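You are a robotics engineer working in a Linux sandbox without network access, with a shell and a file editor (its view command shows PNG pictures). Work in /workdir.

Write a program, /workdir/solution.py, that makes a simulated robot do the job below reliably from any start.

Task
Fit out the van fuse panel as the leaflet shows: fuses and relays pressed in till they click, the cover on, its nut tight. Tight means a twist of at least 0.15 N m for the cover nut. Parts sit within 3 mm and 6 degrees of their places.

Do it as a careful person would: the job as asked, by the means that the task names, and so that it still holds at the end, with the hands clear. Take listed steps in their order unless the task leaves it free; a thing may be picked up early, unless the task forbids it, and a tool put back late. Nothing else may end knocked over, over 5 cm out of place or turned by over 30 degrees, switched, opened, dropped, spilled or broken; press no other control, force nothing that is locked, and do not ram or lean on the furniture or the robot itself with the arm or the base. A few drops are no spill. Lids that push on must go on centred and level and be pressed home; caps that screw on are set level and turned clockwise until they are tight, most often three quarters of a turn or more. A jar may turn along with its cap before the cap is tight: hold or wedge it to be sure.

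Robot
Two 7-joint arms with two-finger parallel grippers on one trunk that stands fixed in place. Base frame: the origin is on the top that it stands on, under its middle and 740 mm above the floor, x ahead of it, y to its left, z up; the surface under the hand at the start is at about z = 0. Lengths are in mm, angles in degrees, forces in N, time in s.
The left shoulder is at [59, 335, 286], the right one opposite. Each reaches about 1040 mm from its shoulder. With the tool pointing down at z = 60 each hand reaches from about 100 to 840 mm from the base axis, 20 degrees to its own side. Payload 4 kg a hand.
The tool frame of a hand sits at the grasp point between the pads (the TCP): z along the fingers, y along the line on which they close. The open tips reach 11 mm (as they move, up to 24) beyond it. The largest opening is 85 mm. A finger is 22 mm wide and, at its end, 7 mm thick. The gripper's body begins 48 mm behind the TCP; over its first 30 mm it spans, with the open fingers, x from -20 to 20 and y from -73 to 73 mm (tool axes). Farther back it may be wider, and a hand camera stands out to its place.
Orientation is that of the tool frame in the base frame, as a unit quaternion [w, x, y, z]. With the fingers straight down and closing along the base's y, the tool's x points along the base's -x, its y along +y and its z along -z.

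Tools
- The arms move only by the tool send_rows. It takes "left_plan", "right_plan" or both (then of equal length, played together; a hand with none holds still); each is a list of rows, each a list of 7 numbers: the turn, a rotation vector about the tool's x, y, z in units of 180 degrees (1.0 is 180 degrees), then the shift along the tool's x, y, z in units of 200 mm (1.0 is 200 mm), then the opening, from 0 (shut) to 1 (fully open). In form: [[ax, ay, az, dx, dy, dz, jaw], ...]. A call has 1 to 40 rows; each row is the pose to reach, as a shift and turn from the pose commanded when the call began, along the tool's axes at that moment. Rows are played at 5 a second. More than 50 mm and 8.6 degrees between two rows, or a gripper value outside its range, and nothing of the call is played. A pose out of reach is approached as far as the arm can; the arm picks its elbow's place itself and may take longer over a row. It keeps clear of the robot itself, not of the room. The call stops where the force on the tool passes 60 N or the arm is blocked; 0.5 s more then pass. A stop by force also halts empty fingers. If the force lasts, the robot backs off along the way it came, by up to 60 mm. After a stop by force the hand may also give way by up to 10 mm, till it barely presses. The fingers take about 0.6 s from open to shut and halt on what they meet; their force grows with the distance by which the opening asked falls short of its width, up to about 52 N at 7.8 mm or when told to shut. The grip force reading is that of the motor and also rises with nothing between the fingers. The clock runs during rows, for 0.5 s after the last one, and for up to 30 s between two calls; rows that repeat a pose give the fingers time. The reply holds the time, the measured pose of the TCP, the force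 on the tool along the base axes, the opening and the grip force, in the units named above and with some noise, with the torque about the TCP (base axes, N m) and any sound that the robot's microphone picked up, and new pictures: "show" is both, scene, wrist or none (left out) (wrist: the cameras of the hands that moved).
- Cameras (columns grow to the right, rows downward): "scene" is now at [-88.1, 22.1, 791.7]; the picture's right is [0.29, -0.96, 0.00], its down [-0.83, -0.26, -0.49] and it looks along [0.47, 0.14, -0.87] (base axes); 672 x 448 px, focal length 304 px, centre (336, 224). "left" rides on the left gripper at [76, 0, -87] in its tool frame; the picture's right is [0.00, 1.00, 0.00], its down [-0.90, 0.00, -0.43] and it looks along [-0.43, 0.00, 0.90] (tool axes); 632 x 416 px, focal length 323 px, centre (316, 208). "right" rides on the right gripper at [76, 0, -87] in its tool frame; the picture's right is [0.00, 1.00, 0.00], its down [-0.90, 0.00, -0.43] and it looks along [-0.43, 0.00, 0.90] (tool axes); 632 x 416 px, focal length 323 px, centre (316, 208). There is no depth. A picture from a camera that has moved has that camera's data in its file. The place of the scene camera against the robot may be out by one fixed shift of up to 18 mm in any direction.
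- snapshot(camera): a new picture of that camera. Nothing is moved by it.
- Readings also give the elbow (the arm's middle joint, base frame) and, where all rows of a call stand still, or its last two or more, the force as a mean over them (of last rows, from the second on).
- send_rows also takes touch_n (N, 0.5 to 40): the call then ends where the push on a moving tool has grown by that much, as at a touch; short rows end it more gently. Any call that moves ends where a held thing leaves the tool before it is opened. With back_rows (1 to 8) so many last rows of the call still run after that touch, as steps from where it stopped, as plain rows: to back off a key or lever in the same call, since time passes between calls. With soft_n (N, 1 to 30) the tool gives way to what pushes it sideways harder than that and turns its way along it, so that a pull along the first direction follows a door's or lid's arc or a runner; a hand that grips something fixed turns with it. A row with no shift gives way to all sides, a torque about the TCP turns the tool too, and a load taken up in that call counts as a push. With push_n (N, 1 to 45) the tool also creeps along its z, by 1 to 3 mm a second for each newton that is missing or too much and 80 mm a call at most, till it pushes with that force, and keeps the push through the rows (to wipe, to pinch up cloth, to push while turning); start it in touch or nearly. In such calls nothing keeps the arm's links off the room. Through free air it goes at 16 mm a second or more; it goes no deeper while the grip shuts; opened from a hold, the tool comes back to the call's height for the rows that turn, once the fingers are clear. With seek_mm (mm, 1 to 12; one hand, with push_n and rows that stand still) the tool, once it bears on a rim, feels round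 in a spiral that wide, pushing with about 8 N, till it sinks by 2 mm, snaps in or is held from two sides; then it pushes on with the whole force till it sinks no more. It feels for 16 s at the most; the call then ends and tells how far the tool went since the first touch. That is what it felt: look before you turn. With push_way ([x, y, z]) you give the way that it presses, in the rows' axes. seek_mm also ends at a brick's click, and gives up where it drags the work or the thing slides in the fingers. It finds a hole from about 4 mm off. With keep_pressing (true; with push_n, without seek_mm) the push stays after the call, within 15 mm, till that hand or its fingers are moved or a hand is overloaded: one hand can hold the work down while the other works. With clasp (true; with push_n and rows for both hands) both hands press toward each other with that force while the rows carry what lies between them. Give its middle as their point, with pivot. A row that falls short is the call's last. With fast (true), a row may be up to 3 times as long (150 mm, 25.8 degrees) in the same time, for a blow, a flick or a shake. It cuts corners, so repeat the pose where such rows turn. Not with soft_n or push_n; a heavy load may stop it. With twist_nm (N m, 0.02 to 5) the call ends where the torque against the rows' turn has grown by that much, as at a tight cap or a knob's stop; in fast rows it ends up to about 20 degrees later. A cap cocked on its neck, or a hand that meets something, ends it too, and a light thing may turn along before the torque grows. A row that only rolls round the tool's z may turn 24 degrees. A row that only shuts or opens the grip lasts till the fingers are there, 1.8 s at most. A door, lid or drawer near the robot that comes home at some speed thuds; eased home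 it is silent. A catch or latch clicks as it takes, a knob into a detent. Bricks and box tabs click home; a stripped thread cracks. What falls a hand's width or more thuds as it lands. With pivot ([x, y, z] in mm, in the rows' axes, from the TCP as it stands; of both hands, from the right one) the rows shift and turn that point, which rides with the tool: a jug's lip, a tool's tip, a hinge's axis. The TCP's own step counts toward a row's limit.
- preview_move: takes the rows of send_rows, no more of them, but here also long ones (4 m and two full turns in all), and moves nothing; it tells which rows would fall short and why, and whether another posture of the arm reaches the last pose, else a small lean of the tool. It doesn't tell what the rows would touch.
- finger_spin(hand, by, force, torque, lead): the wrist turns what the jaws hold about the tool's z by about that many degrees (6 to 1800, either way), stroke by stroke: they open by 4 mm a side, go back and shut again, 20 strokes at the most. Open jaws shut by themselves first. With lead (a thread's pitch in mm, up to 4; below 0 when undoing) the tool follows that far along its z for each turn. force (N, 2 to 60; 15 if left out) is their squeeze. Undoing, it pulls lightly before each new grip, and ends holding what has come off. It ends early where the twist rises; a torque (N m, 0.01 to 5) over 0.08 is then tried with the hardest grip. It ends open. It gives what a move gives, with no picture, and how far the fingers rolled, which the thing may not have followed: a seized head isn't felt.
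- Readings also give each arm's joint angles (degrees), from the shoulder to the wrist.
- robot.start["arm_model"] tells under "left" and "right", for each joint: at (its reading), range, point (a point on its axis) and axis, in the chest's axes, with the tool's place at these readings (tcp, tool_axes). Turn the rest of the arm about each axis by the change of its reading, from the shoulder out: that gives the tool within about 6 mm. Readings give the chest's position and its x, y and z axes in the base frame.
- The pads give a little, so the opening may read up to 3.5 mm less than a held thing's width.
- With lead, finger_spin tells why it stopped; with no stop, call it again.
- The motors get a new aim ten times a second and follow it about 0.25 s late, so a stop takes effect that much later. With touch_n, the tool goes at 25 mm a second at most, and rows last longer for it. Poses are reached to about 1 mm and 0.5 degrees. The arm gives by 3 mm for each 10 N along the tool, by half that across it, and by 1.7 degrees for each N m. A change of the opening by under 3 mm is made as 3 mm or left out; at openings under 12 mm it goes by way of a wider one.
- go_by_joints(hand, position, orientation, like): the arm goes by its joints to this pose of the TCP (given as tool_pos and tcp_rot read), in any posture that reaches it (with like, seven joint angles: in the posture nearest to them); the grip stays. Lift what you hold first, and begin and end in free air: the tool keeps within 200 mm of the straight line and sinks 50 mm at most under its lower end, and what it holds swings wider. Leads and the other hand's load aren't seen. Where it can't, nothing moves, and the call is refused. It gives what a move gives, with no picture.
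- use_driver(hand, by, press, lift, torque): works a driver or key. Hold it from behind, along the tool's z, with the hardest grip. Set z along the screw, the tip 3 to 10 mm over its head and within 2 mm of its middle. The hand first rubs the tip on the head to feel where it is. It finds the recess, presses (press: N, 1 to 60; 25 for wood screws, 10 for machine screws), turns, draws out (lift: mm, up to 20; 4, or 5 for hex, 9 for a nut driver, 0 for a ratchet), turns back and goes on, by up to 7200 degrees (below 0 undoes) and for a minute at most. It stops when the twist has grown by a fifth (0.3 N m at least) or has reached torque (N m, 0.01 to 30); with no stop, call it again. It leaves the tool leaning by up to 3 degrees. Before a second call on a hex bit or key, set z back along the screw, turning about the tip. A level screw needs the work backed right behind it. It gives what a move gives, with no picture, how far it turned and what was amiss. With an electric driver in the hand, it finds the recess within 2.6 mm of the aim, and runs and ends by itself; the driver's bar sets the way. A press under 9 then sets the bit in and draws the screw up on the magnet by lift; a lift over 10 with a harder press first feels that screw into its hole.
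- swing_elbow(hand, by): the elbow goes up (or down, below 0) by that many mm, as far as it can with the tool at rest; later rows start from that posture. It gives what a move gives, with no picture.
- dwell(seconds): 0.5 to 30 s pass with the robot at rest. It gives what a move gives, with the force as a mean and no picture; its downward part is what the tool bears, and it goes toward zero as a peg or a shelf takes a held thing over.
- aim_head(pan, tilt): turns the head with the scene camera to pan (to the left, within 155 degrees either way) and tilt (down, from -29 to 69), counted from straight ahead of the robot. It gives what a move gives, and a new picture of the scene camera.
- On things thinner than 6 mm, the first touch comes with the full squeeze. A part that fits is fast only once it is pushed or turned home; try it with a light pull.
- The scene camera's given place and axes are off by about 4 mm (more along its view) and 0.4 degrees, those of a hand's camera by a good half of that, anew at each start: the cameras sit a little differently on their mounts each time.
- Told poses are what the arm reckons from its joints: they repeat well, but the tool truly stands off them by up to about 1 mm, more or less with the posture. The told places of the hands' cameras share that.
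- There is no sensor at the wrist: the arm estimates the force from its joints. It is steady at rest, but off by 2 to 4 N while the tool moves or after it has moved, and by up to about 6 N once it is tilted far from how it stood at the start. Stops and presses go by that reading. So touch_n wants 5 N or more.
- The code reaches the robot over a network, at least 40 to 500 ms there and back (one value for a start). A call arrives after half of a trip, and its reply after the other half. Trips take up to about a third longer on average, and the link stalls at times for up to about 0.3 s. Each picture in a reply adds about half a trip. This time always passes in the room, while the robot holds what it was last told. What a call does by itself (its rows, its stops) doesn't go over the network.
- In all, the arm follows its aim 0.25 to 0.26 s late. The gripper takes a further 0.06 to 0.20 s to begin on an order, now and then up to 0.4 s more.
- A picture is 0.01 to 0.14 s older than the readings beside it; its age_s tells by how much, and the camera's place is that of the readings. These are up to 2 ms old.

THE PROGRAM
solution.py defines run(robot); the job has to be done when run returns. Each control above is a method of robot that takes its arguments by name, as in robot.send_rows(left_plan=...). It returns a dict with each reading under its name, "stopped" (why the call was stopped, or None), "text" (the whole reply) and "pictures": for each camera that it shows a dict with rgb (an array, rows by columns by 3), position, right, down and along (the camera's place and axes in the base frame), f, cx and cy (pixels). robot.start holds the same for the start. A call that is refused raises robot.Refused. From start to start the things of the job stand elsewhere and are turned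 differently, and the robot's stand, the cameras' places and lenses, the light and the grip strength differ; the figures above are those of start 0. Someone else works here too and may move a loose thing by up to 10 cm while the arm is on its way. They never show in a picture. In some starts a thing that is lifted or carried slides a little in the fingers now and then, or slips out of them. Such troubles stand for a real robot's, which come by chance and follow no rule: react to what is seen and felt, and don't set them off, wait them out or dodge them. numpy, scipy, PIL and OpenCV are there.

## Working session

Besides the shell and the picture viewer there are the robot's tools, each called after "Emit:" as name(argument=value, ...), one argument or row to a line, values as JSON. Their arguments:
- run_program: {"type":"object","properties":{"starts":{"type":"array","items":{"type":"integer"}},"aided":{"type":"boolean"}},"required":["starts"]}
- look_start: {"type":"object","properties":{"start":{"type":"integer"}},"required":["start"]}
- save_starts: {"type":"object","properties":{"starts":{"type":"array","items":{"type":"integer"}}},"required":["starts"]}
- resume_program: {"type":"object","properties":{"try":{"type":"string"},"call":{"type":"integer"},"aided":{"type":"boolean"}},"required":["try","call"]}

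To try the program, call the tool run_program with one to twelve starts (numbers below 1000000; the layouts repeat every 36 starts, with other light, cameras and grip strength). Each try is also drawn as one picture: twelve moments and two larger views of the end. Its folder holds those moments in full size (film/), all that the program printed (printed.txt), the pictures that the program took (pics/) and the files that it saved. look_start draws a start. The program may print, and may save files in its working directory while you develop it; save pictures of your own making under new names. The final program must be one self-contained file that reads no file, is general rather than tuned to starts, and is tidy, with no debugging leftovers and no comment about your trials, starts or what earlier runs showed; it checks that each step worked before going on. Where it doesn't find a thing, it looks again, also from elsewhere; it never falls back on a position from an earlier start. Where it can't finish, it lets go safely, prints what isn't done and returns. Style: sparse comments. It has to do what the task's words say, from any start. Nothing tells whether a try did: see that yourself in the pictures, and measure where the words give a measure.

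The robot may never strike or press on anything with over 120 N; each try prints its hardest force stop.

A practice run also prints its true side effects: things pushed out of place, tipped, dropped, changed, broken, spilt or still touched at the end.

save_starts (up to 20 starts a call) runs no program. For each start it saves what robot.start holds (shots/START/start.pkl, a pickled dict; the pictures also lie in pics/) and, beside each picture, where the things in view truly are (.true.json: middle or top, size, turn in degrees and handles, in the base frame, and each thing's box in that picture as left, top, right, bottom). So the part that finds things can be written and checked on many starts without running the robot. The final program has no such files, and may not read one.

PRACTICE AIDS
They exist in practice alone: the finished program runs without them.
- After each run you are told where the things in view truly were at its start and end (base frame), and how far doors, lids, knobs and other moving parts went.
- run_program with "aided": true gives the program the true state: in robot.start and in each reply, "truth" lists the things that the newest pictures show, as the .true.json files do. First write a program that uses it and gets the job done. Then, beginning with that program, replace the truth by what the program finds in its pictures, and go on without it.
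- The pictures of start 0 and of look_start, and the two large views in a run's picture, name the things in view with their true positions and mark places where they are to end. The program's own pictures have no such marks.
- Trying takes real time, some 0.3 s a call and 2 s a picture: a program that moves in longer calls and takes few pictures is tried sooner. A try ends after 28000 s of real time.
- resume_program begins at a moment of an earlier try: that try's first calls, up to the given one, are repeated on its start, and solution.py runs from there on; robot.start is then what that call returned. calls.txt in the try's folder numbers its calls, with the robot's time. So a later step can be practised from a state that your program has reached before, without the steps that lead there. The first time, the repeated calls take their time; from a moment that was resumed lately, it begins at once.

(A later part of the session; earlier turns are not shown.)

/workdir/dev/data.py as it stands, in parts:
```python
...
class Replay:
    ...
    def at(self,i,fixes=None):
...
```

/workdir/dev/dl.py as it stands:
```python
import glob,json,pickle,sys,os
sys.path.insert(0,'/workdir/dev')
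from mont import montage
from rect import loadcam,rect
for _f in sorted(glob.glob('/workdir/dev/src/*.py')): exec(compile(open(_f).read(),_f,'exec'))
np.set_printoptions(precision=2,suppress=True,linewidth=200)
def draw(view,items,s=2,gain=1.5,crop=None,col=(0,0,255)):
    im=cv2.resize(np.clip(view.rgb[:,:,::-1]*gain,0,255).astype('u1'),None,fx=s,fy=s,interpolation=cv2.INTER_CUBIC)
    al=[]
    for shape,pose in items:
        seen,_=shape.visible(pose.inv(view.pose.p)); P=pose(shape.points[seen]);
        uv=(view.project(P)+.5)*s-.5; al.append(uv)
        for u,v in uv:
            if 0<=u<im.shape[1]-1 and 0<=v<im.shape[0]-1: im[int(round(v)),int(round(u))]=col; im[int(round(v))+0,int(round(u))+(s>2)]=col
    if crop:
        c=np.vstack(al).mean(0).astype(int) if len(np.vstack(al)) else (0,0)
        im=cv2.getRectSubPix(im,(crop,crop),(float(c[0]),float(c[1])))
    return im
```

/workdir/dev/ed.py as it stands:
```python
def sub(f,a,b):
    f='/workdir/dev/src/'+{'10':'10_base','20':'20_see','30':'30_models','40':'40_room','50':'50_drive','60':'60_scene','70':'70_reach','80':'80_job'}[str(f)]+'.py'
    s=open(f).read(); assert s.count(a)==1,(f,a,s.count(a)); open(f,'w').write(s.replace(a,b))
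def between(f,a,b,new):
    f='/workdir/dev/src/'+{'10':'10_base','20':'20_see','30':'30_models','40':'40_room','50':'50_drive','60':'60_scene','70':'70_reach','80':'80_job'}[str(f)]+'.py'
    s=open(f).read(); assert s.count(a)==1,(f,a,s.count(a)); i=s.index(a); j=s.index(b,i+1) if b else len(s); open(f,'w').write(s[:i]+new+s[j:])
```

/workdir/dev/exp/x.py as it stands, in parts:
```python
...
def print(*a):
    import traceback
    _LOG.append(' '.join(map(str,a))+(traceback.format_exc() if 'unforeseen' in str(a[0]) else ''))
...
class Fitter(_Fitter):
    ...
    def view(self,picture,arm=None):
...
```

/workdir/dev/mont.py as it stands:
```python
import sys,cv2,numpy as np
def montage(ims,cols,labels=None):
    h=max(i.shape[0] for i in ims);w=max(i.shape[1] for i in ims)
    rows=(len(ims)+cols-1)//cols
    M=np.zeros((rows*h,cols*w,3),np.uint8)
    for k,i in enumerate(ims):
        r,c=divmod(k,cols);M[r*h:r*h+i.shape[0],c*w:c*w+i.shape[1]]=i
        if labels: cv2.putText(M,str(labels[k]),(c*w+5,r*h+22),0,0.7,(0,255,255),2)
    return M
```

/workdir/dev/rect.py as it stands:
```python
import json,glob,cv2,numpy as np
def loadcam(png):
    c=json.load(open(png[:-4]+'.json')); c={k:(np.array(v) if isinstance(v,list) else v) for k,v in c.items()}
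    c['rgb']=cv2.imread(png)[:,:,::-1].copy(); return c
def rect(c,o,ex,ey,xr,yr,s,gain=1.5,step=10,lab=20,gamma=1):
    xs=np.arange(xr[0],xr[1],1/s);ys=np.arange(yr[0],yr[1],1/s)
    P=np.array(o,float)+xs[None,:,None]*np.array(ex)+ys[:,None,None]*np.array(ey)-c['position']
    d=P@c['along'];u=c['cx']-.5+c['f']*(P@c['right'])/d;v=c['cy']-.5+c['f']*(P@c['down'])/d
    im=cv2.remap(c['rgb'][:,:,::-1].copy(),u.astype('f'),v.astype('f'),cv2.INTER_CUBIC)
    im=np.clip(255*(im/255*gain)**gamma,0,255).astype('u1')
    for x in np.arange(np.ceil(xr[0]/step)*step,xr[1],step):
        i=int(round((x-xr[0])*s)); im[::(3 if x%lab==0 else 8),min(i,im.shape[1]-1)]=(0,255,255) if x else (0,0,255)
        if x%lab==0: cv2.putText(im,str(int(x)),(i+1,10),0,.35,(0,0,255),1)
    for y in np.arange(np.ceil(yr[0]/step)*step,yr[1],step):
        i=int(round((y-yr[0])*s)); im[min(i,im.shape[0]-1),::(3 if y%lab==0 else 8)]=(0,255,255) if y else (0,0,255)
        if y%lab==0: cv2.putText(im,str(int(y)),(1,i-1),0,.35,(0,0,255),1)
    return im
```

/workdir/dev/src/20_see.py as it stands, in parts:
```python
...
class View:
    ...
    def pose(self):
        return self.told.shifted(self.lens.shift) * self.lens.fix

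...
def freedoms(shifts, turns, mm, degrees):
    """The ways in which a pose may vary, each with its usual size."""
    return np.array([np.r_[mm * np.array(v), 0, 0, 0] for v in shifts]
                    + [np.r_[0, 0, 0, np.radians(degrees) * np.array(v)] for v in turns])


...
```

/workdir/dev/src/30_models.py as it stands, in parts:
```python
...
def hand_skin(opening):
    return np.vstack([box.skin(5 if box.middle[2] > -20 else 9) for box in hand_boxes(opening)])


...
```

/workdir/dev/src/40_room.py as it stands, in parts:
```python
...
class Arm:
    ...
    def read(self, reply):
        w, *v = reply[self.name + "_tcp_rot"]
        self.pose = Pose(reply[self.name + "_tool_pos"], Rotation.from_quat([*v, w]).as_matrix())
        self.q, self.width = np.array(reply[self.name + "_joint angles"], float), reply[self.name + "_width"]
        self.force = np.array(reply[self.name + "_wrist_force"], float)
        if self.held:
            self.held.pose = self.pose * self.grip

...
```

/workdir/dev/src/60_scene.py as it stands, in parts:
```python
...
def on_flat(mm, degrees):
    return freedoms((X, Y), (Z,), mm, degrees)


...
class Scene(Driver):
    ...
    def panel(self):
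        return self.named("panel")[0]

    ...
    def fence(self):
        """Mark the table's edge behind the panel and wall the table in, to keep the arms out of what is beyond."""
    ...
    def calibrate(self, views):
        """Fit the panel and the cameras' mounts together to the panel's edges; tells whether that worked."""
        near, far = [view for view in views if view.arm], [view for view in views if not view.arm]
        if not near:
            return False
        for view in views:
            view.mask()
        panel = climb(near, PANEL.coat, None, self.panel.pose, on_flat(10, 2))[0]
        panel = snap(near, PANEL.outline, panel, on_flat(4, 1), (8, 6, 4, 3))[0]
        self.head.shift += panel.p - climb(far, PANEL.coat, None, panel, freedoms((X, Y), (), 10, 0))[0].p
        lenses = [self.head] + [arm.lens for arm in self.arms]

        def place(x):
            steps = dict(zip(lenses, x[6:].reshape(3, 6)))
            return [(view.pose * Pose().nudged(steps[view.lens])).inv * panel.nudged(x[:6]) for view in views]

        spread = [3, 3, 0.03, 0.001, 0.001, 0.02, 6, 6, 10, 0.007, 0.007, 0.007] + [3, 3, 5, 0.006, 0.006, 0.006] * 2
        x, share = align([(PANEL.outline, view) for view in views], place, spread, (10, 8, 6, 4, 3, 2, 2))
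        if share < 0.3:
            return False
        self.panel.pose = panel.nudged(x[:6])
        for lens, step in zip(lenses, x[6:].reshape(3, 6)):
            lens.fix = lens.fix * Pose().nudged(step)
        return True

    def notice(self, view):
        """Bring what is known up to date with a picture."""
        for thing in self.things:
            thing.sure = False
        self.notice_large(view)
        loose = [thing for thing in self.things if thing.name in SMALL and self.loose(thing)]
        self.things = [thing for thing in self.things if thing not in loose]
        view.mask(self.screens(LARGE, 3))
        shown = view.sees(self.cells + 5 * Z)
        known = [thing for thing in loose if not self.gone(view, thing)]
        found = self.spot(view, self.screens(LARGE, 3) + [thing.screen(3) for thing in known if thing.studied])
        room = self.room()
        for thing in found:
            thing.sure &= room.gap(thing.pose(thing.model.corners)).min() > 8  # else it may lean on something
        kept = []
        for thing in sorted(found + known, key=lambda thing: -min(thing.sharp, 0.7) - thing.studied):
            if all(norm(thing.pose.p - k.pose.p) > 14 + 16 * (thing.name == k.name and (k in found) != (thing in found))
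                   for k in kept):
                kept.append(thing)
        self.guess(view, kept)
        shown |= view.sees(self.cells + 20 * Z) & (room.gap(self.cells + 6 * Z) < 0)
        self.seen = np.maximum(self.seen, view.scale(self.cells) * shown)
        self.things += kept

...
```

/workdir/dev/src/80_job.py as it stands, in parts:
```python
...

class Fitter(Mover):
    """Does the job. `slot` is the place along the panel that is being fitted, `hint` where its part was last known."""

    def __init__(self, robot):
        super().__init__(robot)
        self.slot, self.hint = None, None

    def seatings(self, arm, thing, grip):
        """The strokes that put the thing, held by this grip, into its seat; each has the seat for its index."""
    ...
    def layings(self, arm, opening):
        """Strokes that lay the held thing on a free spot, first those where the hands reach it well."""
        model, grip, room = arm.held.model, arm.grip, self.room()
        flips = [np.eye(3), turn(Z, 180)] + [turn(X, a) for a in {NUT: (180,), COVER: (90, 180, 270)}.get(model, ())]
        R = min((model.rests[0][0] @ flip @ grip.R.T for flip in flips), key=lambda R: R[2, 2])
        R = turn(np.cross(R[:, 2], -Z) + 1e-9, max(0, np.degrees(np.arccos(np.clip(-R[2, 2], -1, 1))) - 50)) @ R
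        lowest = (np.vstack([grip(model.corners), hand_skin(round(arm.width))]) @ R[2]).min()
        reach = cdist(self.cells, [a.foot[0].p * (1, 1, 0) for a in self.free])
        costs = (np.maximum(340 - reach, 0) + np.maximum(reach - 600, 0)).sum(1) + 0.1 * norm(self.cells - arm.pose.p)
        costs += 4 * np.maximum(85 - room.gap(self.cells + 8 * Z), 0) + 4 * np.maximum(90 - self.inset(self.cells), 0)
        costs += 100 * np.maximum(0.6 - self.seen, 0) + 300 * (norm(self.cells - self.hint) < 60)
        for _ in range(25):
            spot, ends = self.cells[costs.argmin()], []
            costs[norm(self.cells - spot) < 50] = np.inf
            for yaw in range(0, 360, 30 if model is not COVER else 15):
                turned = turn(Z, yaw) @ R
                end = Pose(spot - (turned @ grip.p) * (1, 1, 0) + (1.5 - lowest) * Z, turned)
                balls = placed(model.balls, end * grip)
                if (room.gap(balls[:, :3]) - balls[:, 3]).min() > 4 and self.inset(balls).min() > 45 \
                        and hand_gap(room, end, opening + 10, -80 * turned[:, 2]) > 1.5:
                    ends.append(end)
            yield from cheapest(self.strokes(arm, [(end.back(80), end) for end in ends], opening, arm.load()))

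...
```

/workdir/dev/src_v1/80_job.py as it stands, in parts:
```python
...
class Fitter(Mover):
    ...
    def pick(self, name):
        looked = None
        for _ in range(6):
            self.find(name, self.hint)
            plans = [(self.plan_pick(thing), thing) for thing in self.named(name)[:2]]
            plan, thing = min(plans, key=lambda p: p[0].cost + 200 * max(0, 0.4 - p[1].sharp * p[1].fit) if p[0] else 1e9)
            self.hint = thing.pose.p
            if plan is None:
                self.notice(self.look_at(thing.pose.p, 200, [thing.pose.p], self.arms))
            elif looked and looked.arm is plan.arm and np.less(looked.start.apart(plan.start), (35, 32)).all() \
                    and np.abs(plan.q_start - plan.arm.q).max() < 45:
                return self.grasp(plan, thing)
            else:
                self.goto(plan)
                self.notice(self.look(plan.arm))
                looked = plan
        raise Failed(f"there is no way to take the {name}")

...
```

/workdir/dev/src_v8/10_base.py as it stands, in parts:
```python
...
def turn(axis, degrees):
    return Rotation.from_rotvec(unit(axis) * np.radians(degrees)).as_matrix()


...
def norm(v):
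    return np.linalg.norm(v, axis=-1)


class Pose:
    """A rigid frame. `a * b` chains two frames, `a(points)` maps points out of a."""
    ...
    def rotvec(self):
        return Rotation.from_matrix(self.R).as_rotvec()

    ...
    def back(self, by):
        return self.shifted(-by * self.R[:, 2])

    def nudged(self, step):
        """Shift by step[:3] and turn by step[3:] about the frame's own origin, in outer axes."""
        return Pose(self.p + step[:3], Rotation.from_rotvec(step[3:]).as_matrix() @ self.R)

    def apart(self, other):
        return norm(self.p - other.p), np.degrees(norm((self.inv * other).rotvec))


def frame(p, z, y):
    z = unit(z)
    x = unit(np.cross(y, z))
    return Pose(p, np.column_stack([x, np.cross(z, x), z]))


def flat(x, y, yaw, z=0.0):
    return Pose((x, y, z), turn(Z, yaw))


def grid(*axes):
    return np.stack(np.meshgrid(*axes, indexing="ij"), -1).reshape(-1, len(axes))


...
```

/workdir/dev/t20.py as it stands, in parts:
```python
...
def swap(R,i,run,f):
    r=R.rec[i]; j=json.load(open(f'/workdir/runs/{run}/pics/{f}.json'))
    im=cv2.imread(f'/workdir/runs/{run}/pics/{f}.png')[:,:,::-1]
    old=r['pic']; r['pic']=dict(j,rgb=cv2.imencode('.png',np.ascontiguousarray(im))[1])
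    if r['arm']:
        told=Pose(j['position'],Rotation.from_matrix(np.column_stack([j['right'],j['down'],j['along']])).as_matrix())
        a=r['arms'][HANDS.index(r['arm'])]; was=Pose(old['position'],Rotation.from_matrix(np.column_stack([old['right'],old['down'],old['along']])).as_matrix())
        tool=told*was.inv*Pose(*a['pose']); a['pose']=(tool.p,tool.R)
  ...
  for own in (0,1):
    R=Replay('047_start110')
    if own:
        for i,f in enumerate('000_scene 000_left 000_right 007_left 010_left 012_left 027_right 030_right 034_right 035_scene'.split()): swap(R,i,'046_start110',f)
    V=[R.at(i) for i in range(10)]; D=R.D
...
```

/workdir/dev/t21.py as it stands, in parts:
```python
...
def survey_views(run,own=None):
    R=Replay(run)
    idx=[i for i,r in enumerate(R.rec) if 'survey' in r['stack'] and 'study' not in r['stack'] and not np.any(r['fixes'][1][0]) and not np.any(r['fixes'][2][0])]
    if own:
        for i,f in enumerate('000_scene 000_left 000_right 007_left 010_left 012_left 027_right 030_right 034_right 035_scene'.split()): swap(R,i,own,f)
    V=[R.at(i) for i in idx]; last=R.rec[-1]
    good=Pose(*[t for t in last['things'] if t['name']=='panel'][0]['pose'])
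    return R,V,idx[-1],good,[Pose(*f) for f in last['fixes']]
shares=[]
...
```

```bash
cd /workdir/dev; export OMP_NUM_THREADS=1 OPENBLAS_NUM_THREADS=1; cat > t23.py <<'EOF'
from data import *
from t20 import swap
T=flat(314.39,251.23,-135.03)
R=Replay('047_start110')
for i,f in enumerate('000_scene 000_left 000_right 007_left 010_left 012_left 027_right 030_right 034_right 035_scene'.split()): swap(R,i,'046_start110',f)
V=[R.at(i) for i in range(10)]; D=R.D
_align=align; _climb=climb; _snap=snap
log=[]
def align(*a):
    x,s=_align(*a)
    if len(x)>10: log.append(f'share {s:.2f}')
    return x,s
def climb(*a):
    r=_climb(*a); log.append(f'climb {(T.inv*r[0]).p[:2]} {np.degrees((T.inv*r[0]).rotvec[2]):.1f}'); return r
def snap(*a):
    r=_snap(*a); log.append(f'snap {(T.inv*r[0]).p[:2]} {r[1]:.2f}'); return r
rng=np.random.default_rng(0)
for k in range(24):
    R.at(9); D.head.shift=np.zeros(3); log.clear()
    D.panel.pose=D.panel.pose*flat(*rng.normal(size=2)*0.7,rng.normal()*0.2)
    ok=D.calibrate(V)
    print(ok,*log,(T.inv*D.panel.pose).p[:2],[l.fix.p for l in [a.lens for a in D.arms]])
EOF
python3 t23.py
```

```text
True [0.15 0.13] [array([0.27, 0.92, 1.97]), array([ 0.18, -1.99,  2.19])]
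True [0.15 0.13] [array([0.26, 0.92, 1.96]), array([ 0.19, -1.98,  2.19])]
True [0.15 0.13] [array([0.27, 0.91, 1.96]), array([ 0.18, -1.99,  2.19])]
True [0.15 0.13] [array([0.27, 0.93, 1.98]), array([ 0.19, -1.99,  2.19])]
True [0.16 0.13] [array([0.28, 0.93, 1.97]), array([ 0.19, -1.99,  2.19])]
True [0.15 0.14] [array([0.27, 0.92, 1.97]), array([ 0.18, -1.98,  2.19])]
True [0.16 0.13] [array([0.26, 0.93, 1.96]), array([ 0.19, -1.98,  2.19])]
True [0.15 0.13] [array([0.27, 0.92, 1.97]), array([ 0.18, -1.98,  2.19])]
True [0.15 0.14] [array([0.27, 0.92, 1.97]), array([ 0.19, -1.99,  2.19])]
True [0.16 0.13] [array([0.26, 0.93, 1.97]), array([ 0.19, -1.98,  2.19])]
True [0.16 0.13] [array([0.27, 0.94, 1.97]), array([ 0.19, -1.99,  2.19])]
True [0.16 0.13] [array([0.26, 0.94, 1.97]), array([ 0.2 , -1.98,  2.19])]
True [0.15 0.13] [array([0.27, 0.93, 1.97]), array([ 0.19, -1.99,  2.19])]
True [0.15 0.13] [array([0.27, 0.92, 1.97]), array([ 0.19, -1.98,  2.19])]
True [0.15 0.13] [array([0.26, 0.92, 1.96]), array([ 0.19, -1.98,  2.19])]
True [0.16 0.13] [array([0.27, 0.94, 1.98]), array([ 0.19, -1.98,  2.19])]
True [0.15 0.13] [array([0.27, 0.92, 1.97]), array([ 0.18, -1.99,  2.19])]
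True [0.15 0.14] [array([0.28, 0.93, 1.98]), array([ 0.19, -1.98,  2.19])]
True [0.16 0.13] [array([0.27, 0.93, 1.96]), array([ 0.19, -1.98,  2.19])]
True [0.15 0.13] [array([0.27, 0.93, 1.97]), array([ 0.2 , -1.98,  2.19])]
True [0.15 0.14] [array([0.27, 0.92, 1.98]), array([ 0.18, -1.99,  2.19])]
True [0.15 0.13] [array([0.27, 0.94, 1.97]), array([ 0.19, -1.99,  2.19])]
True [0.15 0.13] [array([0.27, 0.93, 1.97]), array([ 0.19, -1.98,  2.19])]
True [0.15 0.13] [array([0.27, 0.94, 1.97]), array([ 0.19, -1.98,  2.19])]
```

```bash
cd /workdir/dev; export OMP_NUM_THREADS=1 OPENBLAS_NUM_THREADS=1; python3 - <<'EOF'
s=open('t23.py').read()
s=s.replace("rng=np.random","import dl; dl.align=align; dl.climb=climb; dl.snap=snap\nrng=np.random").replace("range(24)","range(6)")
s+='''
print('forced starts')
for dx in range(-14,15,2):
    R.at(9); D.head.shift=np.zeros(3); log.clear()
    def forced(views,*a):
        return (T*flat(dx,1.5,0),0,0) if views[0].arm else _climb(views,*a)
    dl.climb=forced
    ok=D.calibrate(V)
    print(dx,ok,*log,(T.inv*D.panel.pose).p[:2],[l.fix.p for l in [a.lens for a in D.arms]])
R=Replay('047_start110')
a=cv2.imdecode(R.rec[3]['pic']['rgb'],1); b=cv2.imread('/workdir/runs/047_start110/pics/007_left.png')[:,:,::-1]; print('same picture',np.abs(a.astype(int)-b).max())
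'''
open('t23.py','w').write(s)
EOF
python3 t23.py
```

```text
True climb [-6.74  1.88] 0.7 snap [-4.95  0.77] 0.40 climb [-6.08  5.7 ] 0.1 share 0.85 [0.15 0.13] [array([0.27, 0.92, 1.97]), array([ 0.18, -1.99,  2.19])]
True climb [-6.92  2.15] 0.4 snap [-5.31  0.81] 0.41 climb [-5.85  5.51] 0.0 share 0.85 [0.15 0.13] [array([0.26, 0.92, 1.96]), array([ 0.19, -1.98,  2.19])]
True climb [-6.98  2.13] 0.3 snap [-5.39  0.81] 0.40 climb [-5.63  5.63] 0.0 share 0.85 [0.15 0.13] [array([0.27, 0.91, 1.96]), array([ 0.18, -1.99,  2.19])]
True climb [5.13 2.72] 0.6 snap [0.34 0.81] 0.44 climb [-5.81  5.62] 0.1 share 0.85 [0.15 0.13] [array([0.27, 0.93, 1.98]), array([ 0.19, -1.99,  2.19])]
True climb [5.3  2.41] 1.0 snap [1.89 0.77] 0.40 climb [-5.68  5.69] 0.1 share 0.85 [0.16 0.13] [array([0.28, 0.93, 1.97]), array([ 0.19, -1.99,  2.19])]
True climb [-6.81  2.46] 0.4 snap [-5.23  0.82] 0.40 climb [-5.36  5.55] 0.0 share 0.85 [0.15 0.14] [array([0.27, 0.92, 1.97]), array([ 0.18, -1.98,  2.19])]
forced starts
-14 True snap [-14.24   0.79] 0.39 share 0.68 [-14.18   0.29] [array([0.05, 0.5 , 2.14]), array([ 0.04, -2.39,  1.7 ])]
-12 True snap [-10.67   0.81] 0.38 share 0.69 [-9.93  0.29] [array([0.07, 0.37, 1.9 ]), array([ 0.08, -2.38,  1.63])]
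-10 True snap [-10.4    0.81] 0.39 share 0.69 [-9.93  0.29] [array([0.07, 0.36, 1.91]), array([ 0.08, -2.38,  1.63])]
-8 True snap [-9.54  0.79] 0.38 share 0.69 [-9.92  0.29] [array([0.07, 0.37, 1.91]), array([ 0.08, -2.38,  1.62])]
-6 True snap [-2.7   0.79] 0.41 share 0.85 [0.15 0.13] [array([0.28, 0.92, 1.97]), array([ 0.19, -1.98,  2.19])]
-4 True snap [-0.48  0.81] 0.47 share 0.85 [0.15 0.13] [array([0.27, 0.93, 1.97]), array([ 0.19, -1.98,  2.19])]
-2 True snap [-0.47  0.81] 0.47 share 0.85 [0.16 0.13] [array([0.28, 0.94, 1.98]), array([ 0.19, -1.99,  2.19])]
0 True snap [-0.47  0.81] 0.47 share 0.85 [0.16 0.13] [array([0.27, 0.94, 1.97]), array([ 0.19, -1.99,  2.19])]
2 True snap [-0.46  0.81] 0.47 share 0.85 [0.15 0.13] [array([0.27, 0.93, 1.97]), array([ 0.19, -1.98,  2.19])]
4 True snap [-0.43  0.81] 0.47 share 0.85 [0.15 0.13] [array([0.28, 0.93, 1.98]), array([ 0.19, -1.98,  2.19])]
6 True snap [4.35 0.8 ] 0.40 share 0.85 [0.16 0.13] [array([0.27, 0.94, 1.97]), array([ 0.19, -1.98,  2.19])]
8 True snap [9.69 0.78] 0.39 share 0.69 [9.75 0.24] [array([0.05, 0.64, 1.98]), array([ 0.07, -2.33,  1.74])]
10 True snap [9.77 0.77] 0.39 share 0.69 [9.76 0.24] [array([0.04, 0.64, 1.99]), array([ 0.07, -2.33,  1.74])]
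12 True snap [10.47  0.78] 0.38 share 0.69 [9.78 0.24] [array([-0.02,  0.63,  2.01]), array([ 0.07, -2.31,  1.78])]
14 True snap [14.41  0.78] 0.38 share 0.68 [14.28  0.31] [array([-0.24,  0.26,  2.15]), array([ 0.07, -2.41,  1.77])]
same picture 0
```

```bash
cd /workdir/dev; export OMP_NUM_THREADS=1 OPENBLAS_NUM_THREADS=1; cat > t24.py <<'EOF'
from data import *
import dl
R=Replay('047_start110'); R.at(13); D=R.D; D.fence(); D.seen[:]=0.5
D.hint=D.panel.pose.p; D.slot=-72
L,Rt=D.arms; f=Rt.held; Rt.held=None; L.held=f
L.width=29.1
for ty in (0,0.01,0.03,0.06):
 for tilt in (0,5,10,16,30,-10):
  for h in (19,23.5):
    a=np.radians(tilt)
    tool=frame((0,0,0),(np.sin(a),0,-np.cos(a)),(0,-1,ty))
    L.grip=tool.back(h).inv
    gaps=[]; _hg=hand_gap
    def hg(*a):
        g=_hg(*a); gaps.append(g); return g
    dl.hand_gap=hg
    n=len(list(itertools.islice(D.layings(L,43),3)))
    print(ty,tilt,h,'layings',n,'max hand gap %.1f'%max(gaps or [-9]),end=' | ')
    dl.hand_gap=_hg
  print()
EOF
python3 t24.py
```

```text
0 0 19 layings 3 max hand gap 8.8 | 0 0 23.5 layings 3 max hand gap 10.0 | 
0 5 19 layings 3 max hand gap 7.2 | 0 5 23.5 layings 3 max hand gap 10.0 | 
0 10 19 layings 0 max hand gap 5.5 | 0 10 23.5 layings 3 max hand gap 8.4 | 
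0 16 19 layings 0 max hand gap 5.1 | 0 16 23.5 layings 0 max hand gap 6.3 | 
0 30 19 layings 0 max hand gap 5.1 | 0 30 23.5 layings 0 max hand gap 5.1 | 
0 -10 19 layings 3 max hand gap 5.5 | 0 -10 23.5 layings 3 max hand gap 8.4 | 
0.01 0 19 layings 3 max hand gap 8.8 | 0.01 0 23.5 layings 3 max hand gap 10.0 | 
0.01 5 19 layings 3 max hand gap 7.2 | 0.01 5 23.5 layings 3 max hand gap 10.0 | 
0.01 10 19 layings 0 max hand gap 5.5 | 0.01 10 23.5 layings 3 max hand gap 8.4 | 
0.01 16 19 layings 0 max hand gap 5.0 | 0.01 16 23.5 layings 0 max hand gap 6.2 | 
0.01 30 19 layings 0 max hand gap 5.0 | 0.01 30 23.5 layings 0 max hand gap 5.0 | 
0.01 -10 19 layings 3 max hand gap 5.5 | 0.01 -10 23.5 layings 3 max hand gap 8.4 | 
0.03 0 19 layings 3 max hand gap 8.8 | 0.03 0 23.5 layings 3 max hand gap 10.0 | 
0.03 5 19 layings 3 max hand gap 7.2 | 0.03 5 23.5 layings 3 max hand gap 10.0 | 
0.03 10 19 layings 0 max hand gap 5.4 | 0.03 10 23.5 layings 3 max hand gap 8.3 | 
0.03 16 19 layings 0 max hand gap 5.0 | 0.03 16 23.5 layings 0 max hand gap 6.0 | 
0.03 30 19 layings 0 max hand gap 4.9 | 0.03 30 23.5 layings 0 max hand gap 4.9 | 
0.03 -10 19 layings 3 max hand gap 5.4 | 0.03 -10 23.5 layings 3 max hand gap 8.3 | 
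0.06 0 19 layings 3 max hand gap 8.8 | 0.06 0 23.5 layings 3 max hand gap 10.0 | 
0.06 5 19 layings 3 max hand gap 7.1 | 0.06 5 23.5 layings 3 max hand gap 10.0 | 
0.06 10 19 layings 0 max hand gap 5.3 | 0.06 10 23.5 layings 3 max hand gap 8.1 | 
0.06 16 19 layings 0 max hand gap 4.9 | 0.06 16 23.5 layings 0 max hand gap 5.8 | 
0.06 30 19 layings 0 max hand gap 4.8 | 0.06 30 23.5 layings 0 max hand gap 4.8 | 
0.06 -10 19 layings 3 max hand gap 5.3 | 0.06 -10 23.5 layings 3 max hand gap 8.1 | 
```

```bash
cd /workdir/dev; export OMP_NUM_THREADS=1 OPENBLAS_NUM_THREADS=1; cat > e.py <<'EOF'
from ed import *
between(60,'''        panel = climb(near, PANEL.coat, None, self.panel.pose, on_flat(10, 2))[0]''','''    def notice(self, view):''',
'''        lenses = [self.head] + [arm.lens for arm in self.arms]
        spread = [3, 3, 0.03, 0.001, 0.001, 0.02, 6, 6, 10, 0.007, 0.007, 0.007] + [3, 3, 5, 0.006, 0.006, 0.006] * 2

        def adjust(views, panel):
            def place(x):
                steps = dict(zip(lenses, x[6:].reshape(3, 6)))
                return [(view.pose * Pose().nudged(steps[view.lens])).inv * panel.nudged(x[:6]) for view in views]

            x, share = align([(PANEL.outline, view) for view in views], place, spread, (10, 8, 6, 4, 3, 2, 2))
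            return share, panel.nudged(x[:6]), x[6:].reshape(3, 6)

        rough = climb(near, PANEL.coat, None, self.panel.pose, on_flat(10, 2))[0]
        rough = snap(near, PANEL.outline, rough, on_flat(4, 1), (8, 6, 4, 3))[0]
        # The row of sockets also fits fairly well when it is shifted along itself.
        panel = max((adjust(near, rough * Pose(x * X)) for x in range(-28, 29, 7)), key=lambda fit: fit[0])[1]
        self.head.shift += panel.p - climb(far, PANEL.coat, None, panel, freedoms((X, Y), (), 10, 0))[0].p
        share, panel, steps = adjust(views, panel)
        if share < 0.45:
            return False
        self.panel.pose = panel
        for lens, step in zip(lenses, steps):
            lens.fix = lens.fix * Pose().nudged(step)
        return True

''')
between(80,'''        flips = [np.eye(3), turn(Z, 180)] + [turn(X, a)''','''        reach = cdist(self.cells''',
'''        R, lowest = laying_turn(model, grip, arm.width)
''')
sub(80,'''class Fitter(Mover):''','''def laying_turn(model, grip, width):
    """The tool's turn that lays a thing most nearly at rest with the wrist off the table, and its lowest point."""
    flips = [np.eye(3), turn(Z, 180)] + [turn(X, a) for a in {NUT: (180,), COVER: (90, 180, 270)}.get(model, ())]
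    points, options = np.vstack([grip(model.corners), hand_skin(round(width))]), []
    for flip, most in itertools.product(flips, range(50, -1, -10)):
        R = model.rests[0][0] @ flip @ grip.R.T
        excess = max(0, np.degrees(np.arccos(np.clip(-R[2, 2], -1, 1))) - most)
        R = turn(np.cross(R[:, 2], -Z) + 1e-9, excess) @ R
        lowest = (points @ R[2]).min()
        if (WRIST_BALLS[:, :3] @ R[2] - WRIST_BALLS[:, 3]).min() > lowest + 12:
            options.append((excess + R[2, 2], R, lowest))
    return min(options, key=lambda option: option[0])[1:]


class Fitter(Mover):''')
EOF
python3 e.py; python3 t24.py | head -6; python3 t23.py | tail -16 | sed -E 's/snap [^]]*\] [0-9.]+//; s/climb [^]]*\] [-0-9.]+//; s/share //g' | cut -c1-110
```

```text
0 0 19 layings 3 max hand gap 8.8 | 0 0 23.5 layings 3 max hand gap 10.0 | 
0 5 19 layings 3 max hand gap 10.0 | 0 5 23.5 layings 3 max hand gap 10.0 | 
0 10 19 layings 3 max hand gap 10.0 | 0 10 23.5 layings 3 max hand gap 10.0 | 
0 16 19 layings 3 max hand gap 8.0 | 0 16 23.5 layings 3 max hand gap 10.0 | 
0 30 19 layings 3 max hand gap 5.5 | 0 30 23.5 layings 3 max hand gap 6.5 | 
0 -10 19 layings 3 max hand gap 5.5 | 0 -10 23.5 layings 3 max hand gap 8.4 | 
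-14 True  0.59 0.61 0.66 0.67 0.64 0.63 0.85 0.68 0.64 0.85 [0.16 0.12] [array([0.26, 0.93, 1.97]), array([ 0.
-12 True  0.60 0.60 0.67 0.62 0.66 0.85 0.85 0.65 0.61 0.85 [0.16 0.12] [array([0.26, 0.93, 1.97]), array([ 0.
-10 True  0.60 0.59 0.67 0.62 0.66 0.85 0.85 0.65 0.62 0.85 [0.16 0.12] [array([0.26, 0.93, 1.97]), array([ 0.
-8 True  0.58 0.60 0.67 0.63 0.66 0.85 0.85 0.65 0.64 0.85 [0.16 0.12] [array([0.25, 0.93, 1.97]), array([ 0.2
-6 True  0.60 0.67 0.63 0.66 0.85 0.85 0.65 0.64 0.67 0.85 [0.16 0.12] [array([0.26, 0.94, 1.98]), array([ 0.2
-4 True  0.62 0.67 0.64 0.64 0.85 0.84 0.64 0.66 0.66 0.85 [0.16 0.12] [array([0.25, 0.93, 1.97]), array([ 0.2
-2 True  0.62 0.67 0.64 0.64 0.85 0.84 0.64 0.66 0.66 0.85 [0.16 0.12] [array([0.25, 0.94, 1.98]), array([ 0.2
0 True  0.62 0.67 0.64 0.64 0.85 0.84 0.64 0.66 0.66 0.85 [0.16 0.12] [array([0.27, 0.93, 1.97]), array([ 0.21
2 True  0.62 0.67 0.63 0.64 0.85 0.82 0.64 0.66 0.66 0.85 [0.16 0.12] [array([0.25, 0.93, 1.97]), array([ 0.21
4 True  0.63 0.67 0.64 0.64 0.85 0.80 0.64 0.66 0.66 0.85 [0.16 0.12] [array([0.26, 0.94, 1.97]), array([ 0.21
6 True  0.67 0.63 0.66 0.85 0.85 0.65 0.64 0.66 0.61 0.85 [0.16 0.12] [array([0.26, 0.94, 1.97]), array([ 0.21
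8 True  0.63 0.66 0.85 0.85 0.65 0.62 0.66 0.61 0.61 0.85 [0.16 0.12] [array([0.26, 0.93, 1.97]), array([ 0.2 
10 True  0.63 0.66 0.85 0.85 0.65 0.62 0.66 0.61 0.60 0.85 [0.16 0.12] [array([0.26, 0.94, 1.97]), array([ 0.2
12 True  0.62 0.66 0.85 0.85 0.65 0.62 0.67 0.61 0.61 0.85 [0.16 0.12] [array([0.27, 0.93, 1.97]), array([ 0.2
14 True  0.64 0.85 0.85 0.65 0.64 0.66 0.64 0.61 0.58 0.85 [0.16 0.12] [array([0.26, 0.94, 1.97]), array([ 0.2
same picture 0
```

```bash
cd /workdir/dev; export OMP_NUM_THREADS=1 OPENBLAS_NUM_THREADS=1; cat > t25.py <<'EOF'
from t21 import *
import t21
_climb=climb
rng=np.random.default_rng(int(sys.argv[1]))
for run in sys.argv[2:]:
    try: R,V,i,good,fixes=survey_views(run)
    except Exception as e: print(run,'skip',repr(e)[:50]); continue
    D=R.D; out=[]; t=time.process_time()
    for k in range(3):
        R.at(i); D.head.shift=np.zeros(3); shares.clear()
        off=(rng.uniform(-20,20),rng.uniform(-7,7),rng.uniform(-1.5,1.5))
        dl.climb=(lambda views,*a:(good*flat(*off),0,0) if views[0].arm else _climb(views,*a)) if k else _climb
        ok=D.calibrate(V); d=good.inv*D.panel.pose
        s=np.array(shares[:-1]); second=s[s<s.max()-0.02].max(initial=0)
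        out.append(f"{'' if ok else 'X'}{norm(d.p):.1f}/{max(a.lens.fix.apart(f)[0] for a,f in zip(D.arms,fixes[1:])):.1f}/h{D.head.fix.p[2]-fixes[0].p[2]:.0f}/{shares[-1]:.2f}({(s>s.max()-0.02).sum()},{second:.2f})"+(str(np.round(off)) if norm(d.p)>1 else ''))
    print(run,len(V),' '.join(out),f'{(time.process_time()-t)/3:.0f}s',flush=True)
EOF
(python3 t25.py 1 026_start32 031_start0 031_start14 031_start28 031_start7 032_start1 032_start22 032_start25 032_start31 032_start35 032_start5 033_start3 036_start19 036_start32 037_start39 037_start47 037_start56 > o1.txt 2>&1 &
python3 t25.py 2 037_start68 038_start10 038_start2 038_start6 038_start9 040_start24 040_start27 040_start30 043_start76 043_start80 043_start85 043_start87 043_start88 043_start89 044_start12 044_start18 044_start21 > o2.txt 2>&1; wait); cat o1.txt o2.txt
```

```text
026_start32 4 1.0/3.4/h-2/0.90(2,0.76) 0.7/2.8/h-1/0.90(3,0.76) 0.7/2.8/h-1/0.90(3,0.76) 1s
031_start0 4 2.0/1.9/h-0/0.86(2,0.70)[-19.   4.   0.] 1.7/1.7/h0/0.86(2,0.70)[-7.  4. -1.] 3.9/4.2/h1/0.76(1,0.55)[-2. -5. -0.] 1s
031_start14 4 1.1/2.8/h0/0.92(1,0.87)[-12.  -3.   1.] 1.7/2.9/h0/0.93(1,0.87)[-9. -0.  1.] 1.5/2.7/h0/0.92(1,0.87)[18.  3.  0.] 1s
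031_start28 4 39.7/5.5/h1/0.86(9,0.00)[-9. -5.  1.] 26.7/5.5/h2/0.86(9,0.00)[ 1. -5.  0.] 16.0/5.5/h2/0.86(9,0.00)[11.  2.  1.] 0s
031_start7 4 3.3/3.4/h2/0.91(3,0.67)[-18.   0.  -0.] 3.6/3.5/h1/0.91(3,0.59)[-18.   2.   1.] 2.1/2.9/h-0/0.91(3,0.65)[ 4. -3.  1.] 1s
032_start1 10 1.7/1.9/h-1/0.82(2,0.64)[0. 0. 1.] 0.0/0.0/h0/0.87(2,0.68) 0.0/0.1/h0/0.87(2,0.67) 4s
032_start22 10 0.2/0.3/h-3/0.92(2,0.73) 0.0/0.0/h-0/0.92(2,0.71) 7.4/0.4/h-3/0.56(2,0.36)[-9. -7.  0.] 3s
032_start25 10 0.0/0.0/h0/0.89(1,0.71) 0.0/0.0/h0/0.89(2,0.70) 0.0/0.0/h0/0.89(2,0.71) 3s
032_start31 10 2.2/3.4/h-2/0.85(1,0.82)[16. -1.  0.] 0.0/0.1/h0/0.87(2,0.69) 0.0/0.0/h0/0.87(2,0.69) 3s
032_start35 10 0.1/0.4/h-0/0.86(1,0.71) 0.0/0.3/h0/0.85(1,0.63) 0.0/0.4/h-0/0.86(2,0.71) 3s
032_start5 9 0.3/0.4/h0/0.91(2,0.72) 0.0/0.1/h0/0.91(1,0.77) 0.0/0.1/h0/0.91(2,0.71) 3s
033_start3 10 0.1/0.2/h0/0.86(3,0.69) 0.0/0.0/h0/0.86(2,0.67) 0.0/0.0/h0/0.86(2,0.69) 3s
036_start19 10 0.0/0.0/h0/0.90(2,0.73) 0.0/0.1/h1/0.90(2,0.73) 0.0/0.1/h1/0.91(2,0.72) 3s
036_start32 7 0.0/0.0/h-0/0.94(1,0.77) 0.0/0.0/h-0/0.94(1,0.77) 0.0/0.1/h-0/0.94(2,0.76) 2s
037_start39 10 0.0/0.0/h0/0.85(2,0.68) 0.0/0.1/h0/0.85(1,0.67) 0.0/0.1/h0/0.85(1,0.77) 4s
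037_start47 10 0.0/0.0/h1/0.92(1,0.77) 0.0/0.0/h1/0.92(2,0.75) 0.0/0.0/h1/0.92(1,0.77) 4s
037_start56 10 0.0/0.0/h1/0.92(2,0.75) 0.0/0.1/h0/0.92(2,0.73) 0.1/0.1/h0/0.92(2,0.73) 4s
037_start68 10 0.0/0.0/h-2/0.87(2,0.69) 0.0/0.0/h-2/0.87(2,0.69) 0.0/0.1/h-2/0.87(1,0.64) 4s
038_start10 10 0.0/0.1/h-0/0.79(2,0.65) 0.1/0.2/h-0/0.79(2,0.65) 0.1/0.2/h-0/0.79(2,0.60) 4s
038_start2 10 0.0/0.0/h0/0.91(2,0.74) 0.0/0.0/h0/0.91(1,0.74) 0.0/0.0/h0/0.91(2,0.72) 4s
038_start6 10 0.0/0.1/h-0/0.89(1,0.73) 0.0/0.1/h-0/0.89(2,0.72) 0.0/0.1/h0/0.89(1,0.71) 3s
038_start9 10 0.0/0.0/h0/0.88(2,0.70) 0.0/0.0/h0/0.88(2,0.69) 0.0/0.0/h0/0.88(1,0.70) 4s
040_start24 9 0.0/0.0/h-0/0.85(1,0.67) 0.2/2.9/h-1/0.79(1,0.50) 0.1/0.1/h-0/0.85(1,0.68) 3s
040_start27 10 0.0/0.0/h-0/0.89(1,0.70) 0.0/0.0/h-1/0.89(2,0.70) 0.0/0.0/h-0/0.89(2,0.70) 4s
040_start30 10 0.0/0.1/h0/0.83(2,0.65) 0.0/0.1/h0/0.83(2,0.66) 0.0/0.1/h1/0.82(2,0.65) 3s
043_start76 10 0.0/0.0/h-1/0.91(2,0.70) 0.0/0.0/h-0/0.91(2,0.70) 0.0/0.0/h-0/0.91(2,0.70) 4s
043_start80 10 0.0/0.0/h-0/0.90(2,0.72) 0.0/0.1/h-0/0.90(2,0.72) 0.0/0.1/h-0/0.90(1,0.66) 3s
043_start85 10 0.0/0.1/h0/0.80(1,0.72) 0.0/0.1/h0/0.80(2,0.66) 0.0/0.1/h0/0.80(1,0.66) 4s
043_start87 10 0.0/0.0/h-0/0.90(2,0.71) 0.0/0.0/h-0/0.90(2,0.71) 0.0/0.0/h-0/0.90(2,0.71) 4s
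043_start88 10 0.0/0.1/h1/0.88(2,0.72) 0.0/0.1/h1/0.89(2,0.71) 0.0/0.1/h1/0.88(2,0.71) 3s
043_start89 10 0.0/0.0/h-1/0.88(2,0.72) 0.0/0.1/h-1/0.88(2,0.69) 0.0/0.1/h-1/0.88(2,0.69) 3s
044_start12 10 0.0/0.0/h0/0.86(2,0.69) 0.0/0.1/h0/0.86(2,0.69) 48.1/0.9/h-2/0.69(1,0.50)[19. -6.  1.] 4s
044_start18 10 0.0/0.0/h0/0.91(2,0.74) 0.0/0.0/h0/0.91(2,0.74) 0.0/0.0/h0/0.91(2,0.74) 4s
044_start21 10 0.2/0.3/h-0/0.78(1,0.69) 0.3/0.2/h-0/0.78(2,0.63) 0.2/0.2/h-0/0.78(2,0.63) 3s
```

```bash
cd /workdir/dev; export OMP_NUM_THREADS=1 OPENBLAS_NUM_THREADS=1; cat > t26.py <<'EOF'
from t21 import *
_climb=climb; _snap=snap
for run in sys.argv[1:]:
    R,V,i,good,fixes=survey_views(run); D=R.D
    print(run,'good',good.p[:2],'fixes',[f.p for f in fixes[1:]],[np.degrees(f.rotvec) for f in fixes[1:]])
    def climb_(*a):
        r=_climb(*a); d=good.inv*r[0]; print('  climb',d.p[:2],np.degrees(d.rotvec[2]).round(1)); return r
    def snap_(*a):
        r=_snap(*a); d=good.inv*r[0]; print('  snap',d.p[:2],np.degrees(d.rotvec[2]).round(1)); return r
    def al(sights,place,*a):
        x,s=t_align(sights,place,*a)
        if len(x)==24 and s>0.72:
            P=good.inv*(sights[-2][1].pose*Pose().nudged(x[6:].reshape(3,6)[1+D.arms.index(sights[-2][1].arm)])*place(x)[-2])
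            print('   ',f'{s:.2f}',P.p[:2],np.degrees(P.rotvec[2]).round(1),x[12:15],np.degrees(x[15:18]),x[18:21],np.degrees(x[21:]))
        return x,s
    t_align=sys.modules['t21']._align
    dl.climb,dl.snap,dl.align=climb_,snap_,al
    R.at(i); D.head.shift=np.zeros(3); D.calibrate(V)
EOF
python3 t26.py 032_start1 032_start31 040_start24 044_start21
```

```text
032_start1 good [ 194.15 -150.61] fixes [array([ 1.45, -1.92,  0.06]), array([1.82, 0.35, 5.48])] [array([-0.67, -0.18, -0.12]), array([0.27, 0.14, 0.08])]
  climb [1.46 0.84] 0.1
  snap [-0.24 -0.03] -0.0
    0.81 [-0.47  0.49] 0.0 [ 2.01 -3.17 -0.63] [-0.89 -0.25 -0.11] [2.29 0.25 3.6 ] [0.18 0.14 0.03]
    0.81 [-0.43  0.51] -0.0 [ 2.11 -3.65 -0.86] [-0.98 -0.28 -0.06] [2.33 0.19 3.59] [0.16 0.12 0.08]
  climb [ 0.02 10.98] -0.0
    0.82 [-0.42  0.51] -0.0 [ 2.1  -3.54 -0.78] [-0.97 -0.28 -0.08] [2.33 0.19 3.64] [0.16 0.12 0.07]
032_start31 good [ 244.75 -250.06] fixes [array([-0.05, -0.32, -3.35]), array([-2.98, -1.09,  0.75])] [array([-0.35,  0.09,  0.48]), array([ 0.06, -0.07,  0.26])]
  climb [-0.76  0.32] -0.1
  snap [-1.65 -0.25] 0.4
    0.82 [0.1  0.01] 0.1 [ 0.08 -0.47 -5.61] [-0.3   0.09  0.35] [-4.06 -0.8  -1.1 ] [-0.17  0.16  0.2 ]
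    0.85 [0.41 0.09] -0.1 [ 0.17 -0.58 -5.55] [-0.31  0.04  0.53] [-0.31  0.22 -0.91] [ 0.06 -0.41  0.14]
  climb [  3.72 -13.37] -0.1
    0.85 [0.39 0.09] -0.0 [ 0.18 -0.58 -5.51] [-0.31  0.04  0.49] [-0.4   0.25 -0.92] [ 0.07 -0.39  0.1 ]
040_start24 good [243.98 321.74] fixes [array([ 0.63,  1.31, -1.03]), array([-0.35, -3.38, -1.75])] [array([ 0.2 ,  0.39, -0.22]), array([-0.16, -0.18,  0.01])]
  climb [-1.3   2.73] 0.2
  snap [0.03 2.12] 0.1
    0.86 [-0.  0.] 0.0 [ 0.63  1.31 -1.03] [ 0.2   0.39 -0.22] [-0.35 -3.38 -1.76] [-0.15 -0.18  0.  ]
  climb [ 3.12 11.5 ] 0.0
    0.85 [-0.   -0.03] -0.0 [ 0.66  1.32 -1.04] [ 0.2   0.39 -0.21] [-0.33 -3.38 -1.76] [-0.15 -0.19  0.01]
044_start21 good [314.26 252.11] fixes [array([-4.52,  3.91, -2.03]), array([-1.77, -3.27,  2.96])] [array([0.77, 0.3 , 0.36]), array([-0.58,  0.15,  0.24])]
  climb [3.55 1.43] 0.5
  snap [-0.16 -0.58] 0.3
    0.75 [ 0.03 -0.01] 0.0 [-4.59  3.88 -2.1 ] [0.77 0.31 0.36] [-1.74 -3.25  2.95] [-0.58  0.14  0.22]
  climb [16.01 -3.95] 0.0
    0.78 [ 0.19 -0.07] -0.0 [-4.65  3.87 -2.28] [0.77 0.31 0.36] [-1.64 -3.08  2.83] [-0.55  0.12  0.17]
```

```bash
cd /workdir/dev; export OMP_NUM_THREADS=1 OPENBLAS_NUM_THREADS=1; cat > e.py <<'EOF'
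from ed import *
between(60,'''        def adjust(views, panel):''','''        if share < 0.45:''',
'''        def adjust(views, panel, begin=0):
            def place(x):
                steps = dict(zip(lenses, begin + x[6:].reshape(3, 6)))
                return [(view.pose * Pose().nudged(steps[view.lens])).inv * panel.nudged(x[:6]) for view in views]

            x, share = align([(PANEL.outline, view) for view in views], place, spread, (10, 8, 6, 4, 3, 2, 2))
            return share, panel.nudged(x[:6]), begin + x[6:].reshape(3, 6)

        panel = climb(near, PANEL.coat, None, self.panel.pose, on_flat(10, 2))[0]
        panel, fits = snap(near, PANEL.outline, panel, on_flat(4, 1), (8, 6, 4, 3))[0], []
        # The edges also fit fairly well where they lie on their neighbours, so the fit is begun from many places.
        for xs, ys in ((range(-21, 22, 7), [0]), ((-3, 3), range(-6, 7, 3)), ((-48, -24, -12, 0, 12, 24, 48), [0])):
            fits += [adjust(near, panel * Pose(shift)) for shift in grid(xs, ys, [0])]
            _, panel, steps = max(fits, key=lambda fit: fit[0])
        self.head.shift += panel.p - climb(far, PANEL.coat, None, panel, freedoms((X, Y), (), 10, 0))[0].p
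        share, panel, steps = adjust(views, panel, steps)
''')
EOF
python3 e.py
(python3 t25.py 1 032_start1 032_start22 032_start25 032_start31 032_start35 032_start5 033_start3 036_start19 036_start32 037_start39 037_start47 037_start56 047_start110 044_start18 044_start21 > o1.txt 2>&1 &
python3 t25.py 2 037_start68 038_start10 038_start2 038_start6 038_start9 040_start24 040_start27 040_start30 043_start76 043_start80 043_start85 043_start87 043_start88 043_start89 044_start12 > o2.txt 2>&1; wait); cat o1.txt o2.txt
```

```text
032_start1 10 1.6/2.7/h-2/0.82(9,0.79)[ 0.  6. -1.] 0.1/0.2/h0/0.87(10,0.84) 0.1/0.2/h1/0.87(10,0.84) 7s
032_start22 10 0.2/0.2/h-4/0.92(11,0.73) 0.0/0.0/h0/0.92(11,0.73) 0.0/0.0/h0/0.92(10,0.80) 7s
032_start25 10 0.0/0.0/h0/0.89(8,0.71) 0.0/0.0/h0/0.89(9,0.71) 0.0/0.0/h0/0.89(9,0.71) 9s
032_start31 10 2.2/2.2/h-2/0.83(6,0.83)[-9. -5.  1.] 0.1/0.1/h0/0.87(11,0.82) 0.1/0.1/h0/0.87(11,0.83) 9s
032_start35 10 0.1/0.5/h-0/0.86(8,0.76) 0.0/0.6/h0/0.86(9,0.76) 0.0/0.6/h-0/0.86(8,0.76) 8s
032_start5 9 0.3/0.6/h1/0.91(9,0.72) 0.0/0.3/h0/0.91(8,0.80) 0.0/0.3/h0/0.91(8,0.89) 9s
033_start3 10 0.1/0.2/h0/0.86(11,0.69) 0.0/0.1/h0/0.86(9,0.86) 0.0/0.1/h0/0.86(7,0.68) 9s
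036_start19 10 0.0/0.1/h0/0.90(11,0.73) 0.0/0.1/h0/0.91(11,0.73) 0.0/0.1/h1/0.91(11,0.73) 8s
036_start32 7 0.0/0.1/h-0/0.94(10,0.77) 0.0/0.1/h-0/0.94(11,0.76) 0.0/0.1/h-0/0.94(10,0.77) 6s
037_start39 10 0.0/0.2/h0/0.85(10,0.78) 0.0/0.2/h0/0.85(5,0.79) 0.0/0.2/h0/0.85(10,0.77) 8s
037_start47 10 0.0/0.0/h1/0.92(10,0.77) 0.0/0.0/h1/0.92(10,0.76) 0.0/0.0/h1/0.92(11,0.75) 9s
037_start56 10 0.1/0.2/h0/0.92(9,0.77) 0.1/0.2/h0/0.92(9,0.80) 0.1/0.2/h0/0.92(9,0.81) 8s
047_start110 10 0.0/0.1/h3/0.84(9,0.77) 0.1/0.1/h3/0.84(9,0.78) 0.0/0.1/h3/0.84(9,0.78) 9s
044_start18 10 0.0/0.0/h0/0.91(12,0.74) 0.0/0.0/h0/0.91(12,0.74) 0.0/0.0/h0/0.91(12,0.73) 8s
044_start21 10 1.4/9.6/h0/0.81(1,0.76)[-16.  -4.  -1.] 1.4/9.5/h0/0.82(1,0.76)[-7. -3.  0.] 0.2/0.3/h-0/0.78(10,0.74) 9s
037_start68 10 0.0/0.1/h-1/0.87(9,0.69) 0.0/0.1/h-1/0.87(9,0.69) 0.0/0.1/h-2/0.87(5,0.76) 8s
038_start10 10 0.1/0.2/h-0/0.79(9,0.65) 0.1/0.2/h-0/0.79(9,0.65) 0.1/0.2/h-0/0.79(9,0.65) 8s
038_start2 10 0.0/0.0/h0/0.91(11,0.74) 0.0/0.0/h0/0.91(10,0.74) 0.0/0.0/h0/0.91(11,0.74) 10s
038_start6 10 0.1/0.2/h0/0.89(8,0.73) 0.1/0.2/h0/0.89(9,0.72) 0.1/0.2/h0/0.89(8,0.72) 8s
038_start9 10 0.0/0.1/h0/0.88(9,0.77) 0.0/0.1/h0/0.88(9,0.77) 0.0/0.1/h0/0.88(8,0.77) 9s
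040_start24 9 0.0/0.1/h-0/0.86(6,0.82) 0.0/0.1/h-0/0.86(5,0.76) 0.1/0.1/h-0/0.86(6,0.82) 8s
040_start27 10 0.0/0.0/h-0/0.89(11,0.70) 0.0/0.0/h-1/0.89(12,0.70) 0.0/0.0/h-0/0.89(12,0.77) 10s
040_start30 10 0.0/0.2/h0/0.83(9,0.66) 0.0/0.2/h0/0.83(9,0.66) 0.0/0.2/h0/0.83(9,0.66) 9s
043_start76 10 0.0/0.1/h-0/0.91(11,0.70) 0.0/0.1/h-0/0.91(11,0.70) 0.0/0.1/h-0/0.91(11,0.70) 10s
043_start80 10 0.0/0.1/h-0/0.90(11,0.72) 0.0/0.1/h-0/0.90(11,0.72) 0.1/0.1/h-0/0.90(10,0.72) 8s
043_start85 10 0.0/0.2/h0/0.80(8,0.74) 0.0/0.2/h0/0.80(9,0.74) 0.0/0.2/h0/0.80(8,0.74) 9s
043_start87 10 0.0/0.0/h-0/0.90(11,0.71) 0.0/0.0/h-0/0.90(11,0.71) 0.0/0.0/h-0/0.90(11,0.71) 10s
043_start88 10 0.0/0.2/h1/0.88(11,0.71) 0.0/0.2/h1/0.88(11,0.71) 0.0/0.2/h1/0.88(11,0.71) 8s
043_start89 10 0.0/0.1/h-1/0.88(11,0.72) 0.0/0.1/h-1/0.88(11,0.72) 0.0/0.1/h-1/0.88(11,0.72) 8s
044_start12 10 0.0/0.0/h0/0.86(13,0.69) 0.0/0.1/h0/0.86(13,0.69) 24.0/0.5/h-0/0.72(2,0.66)[19. -6.  1.] 10s
```

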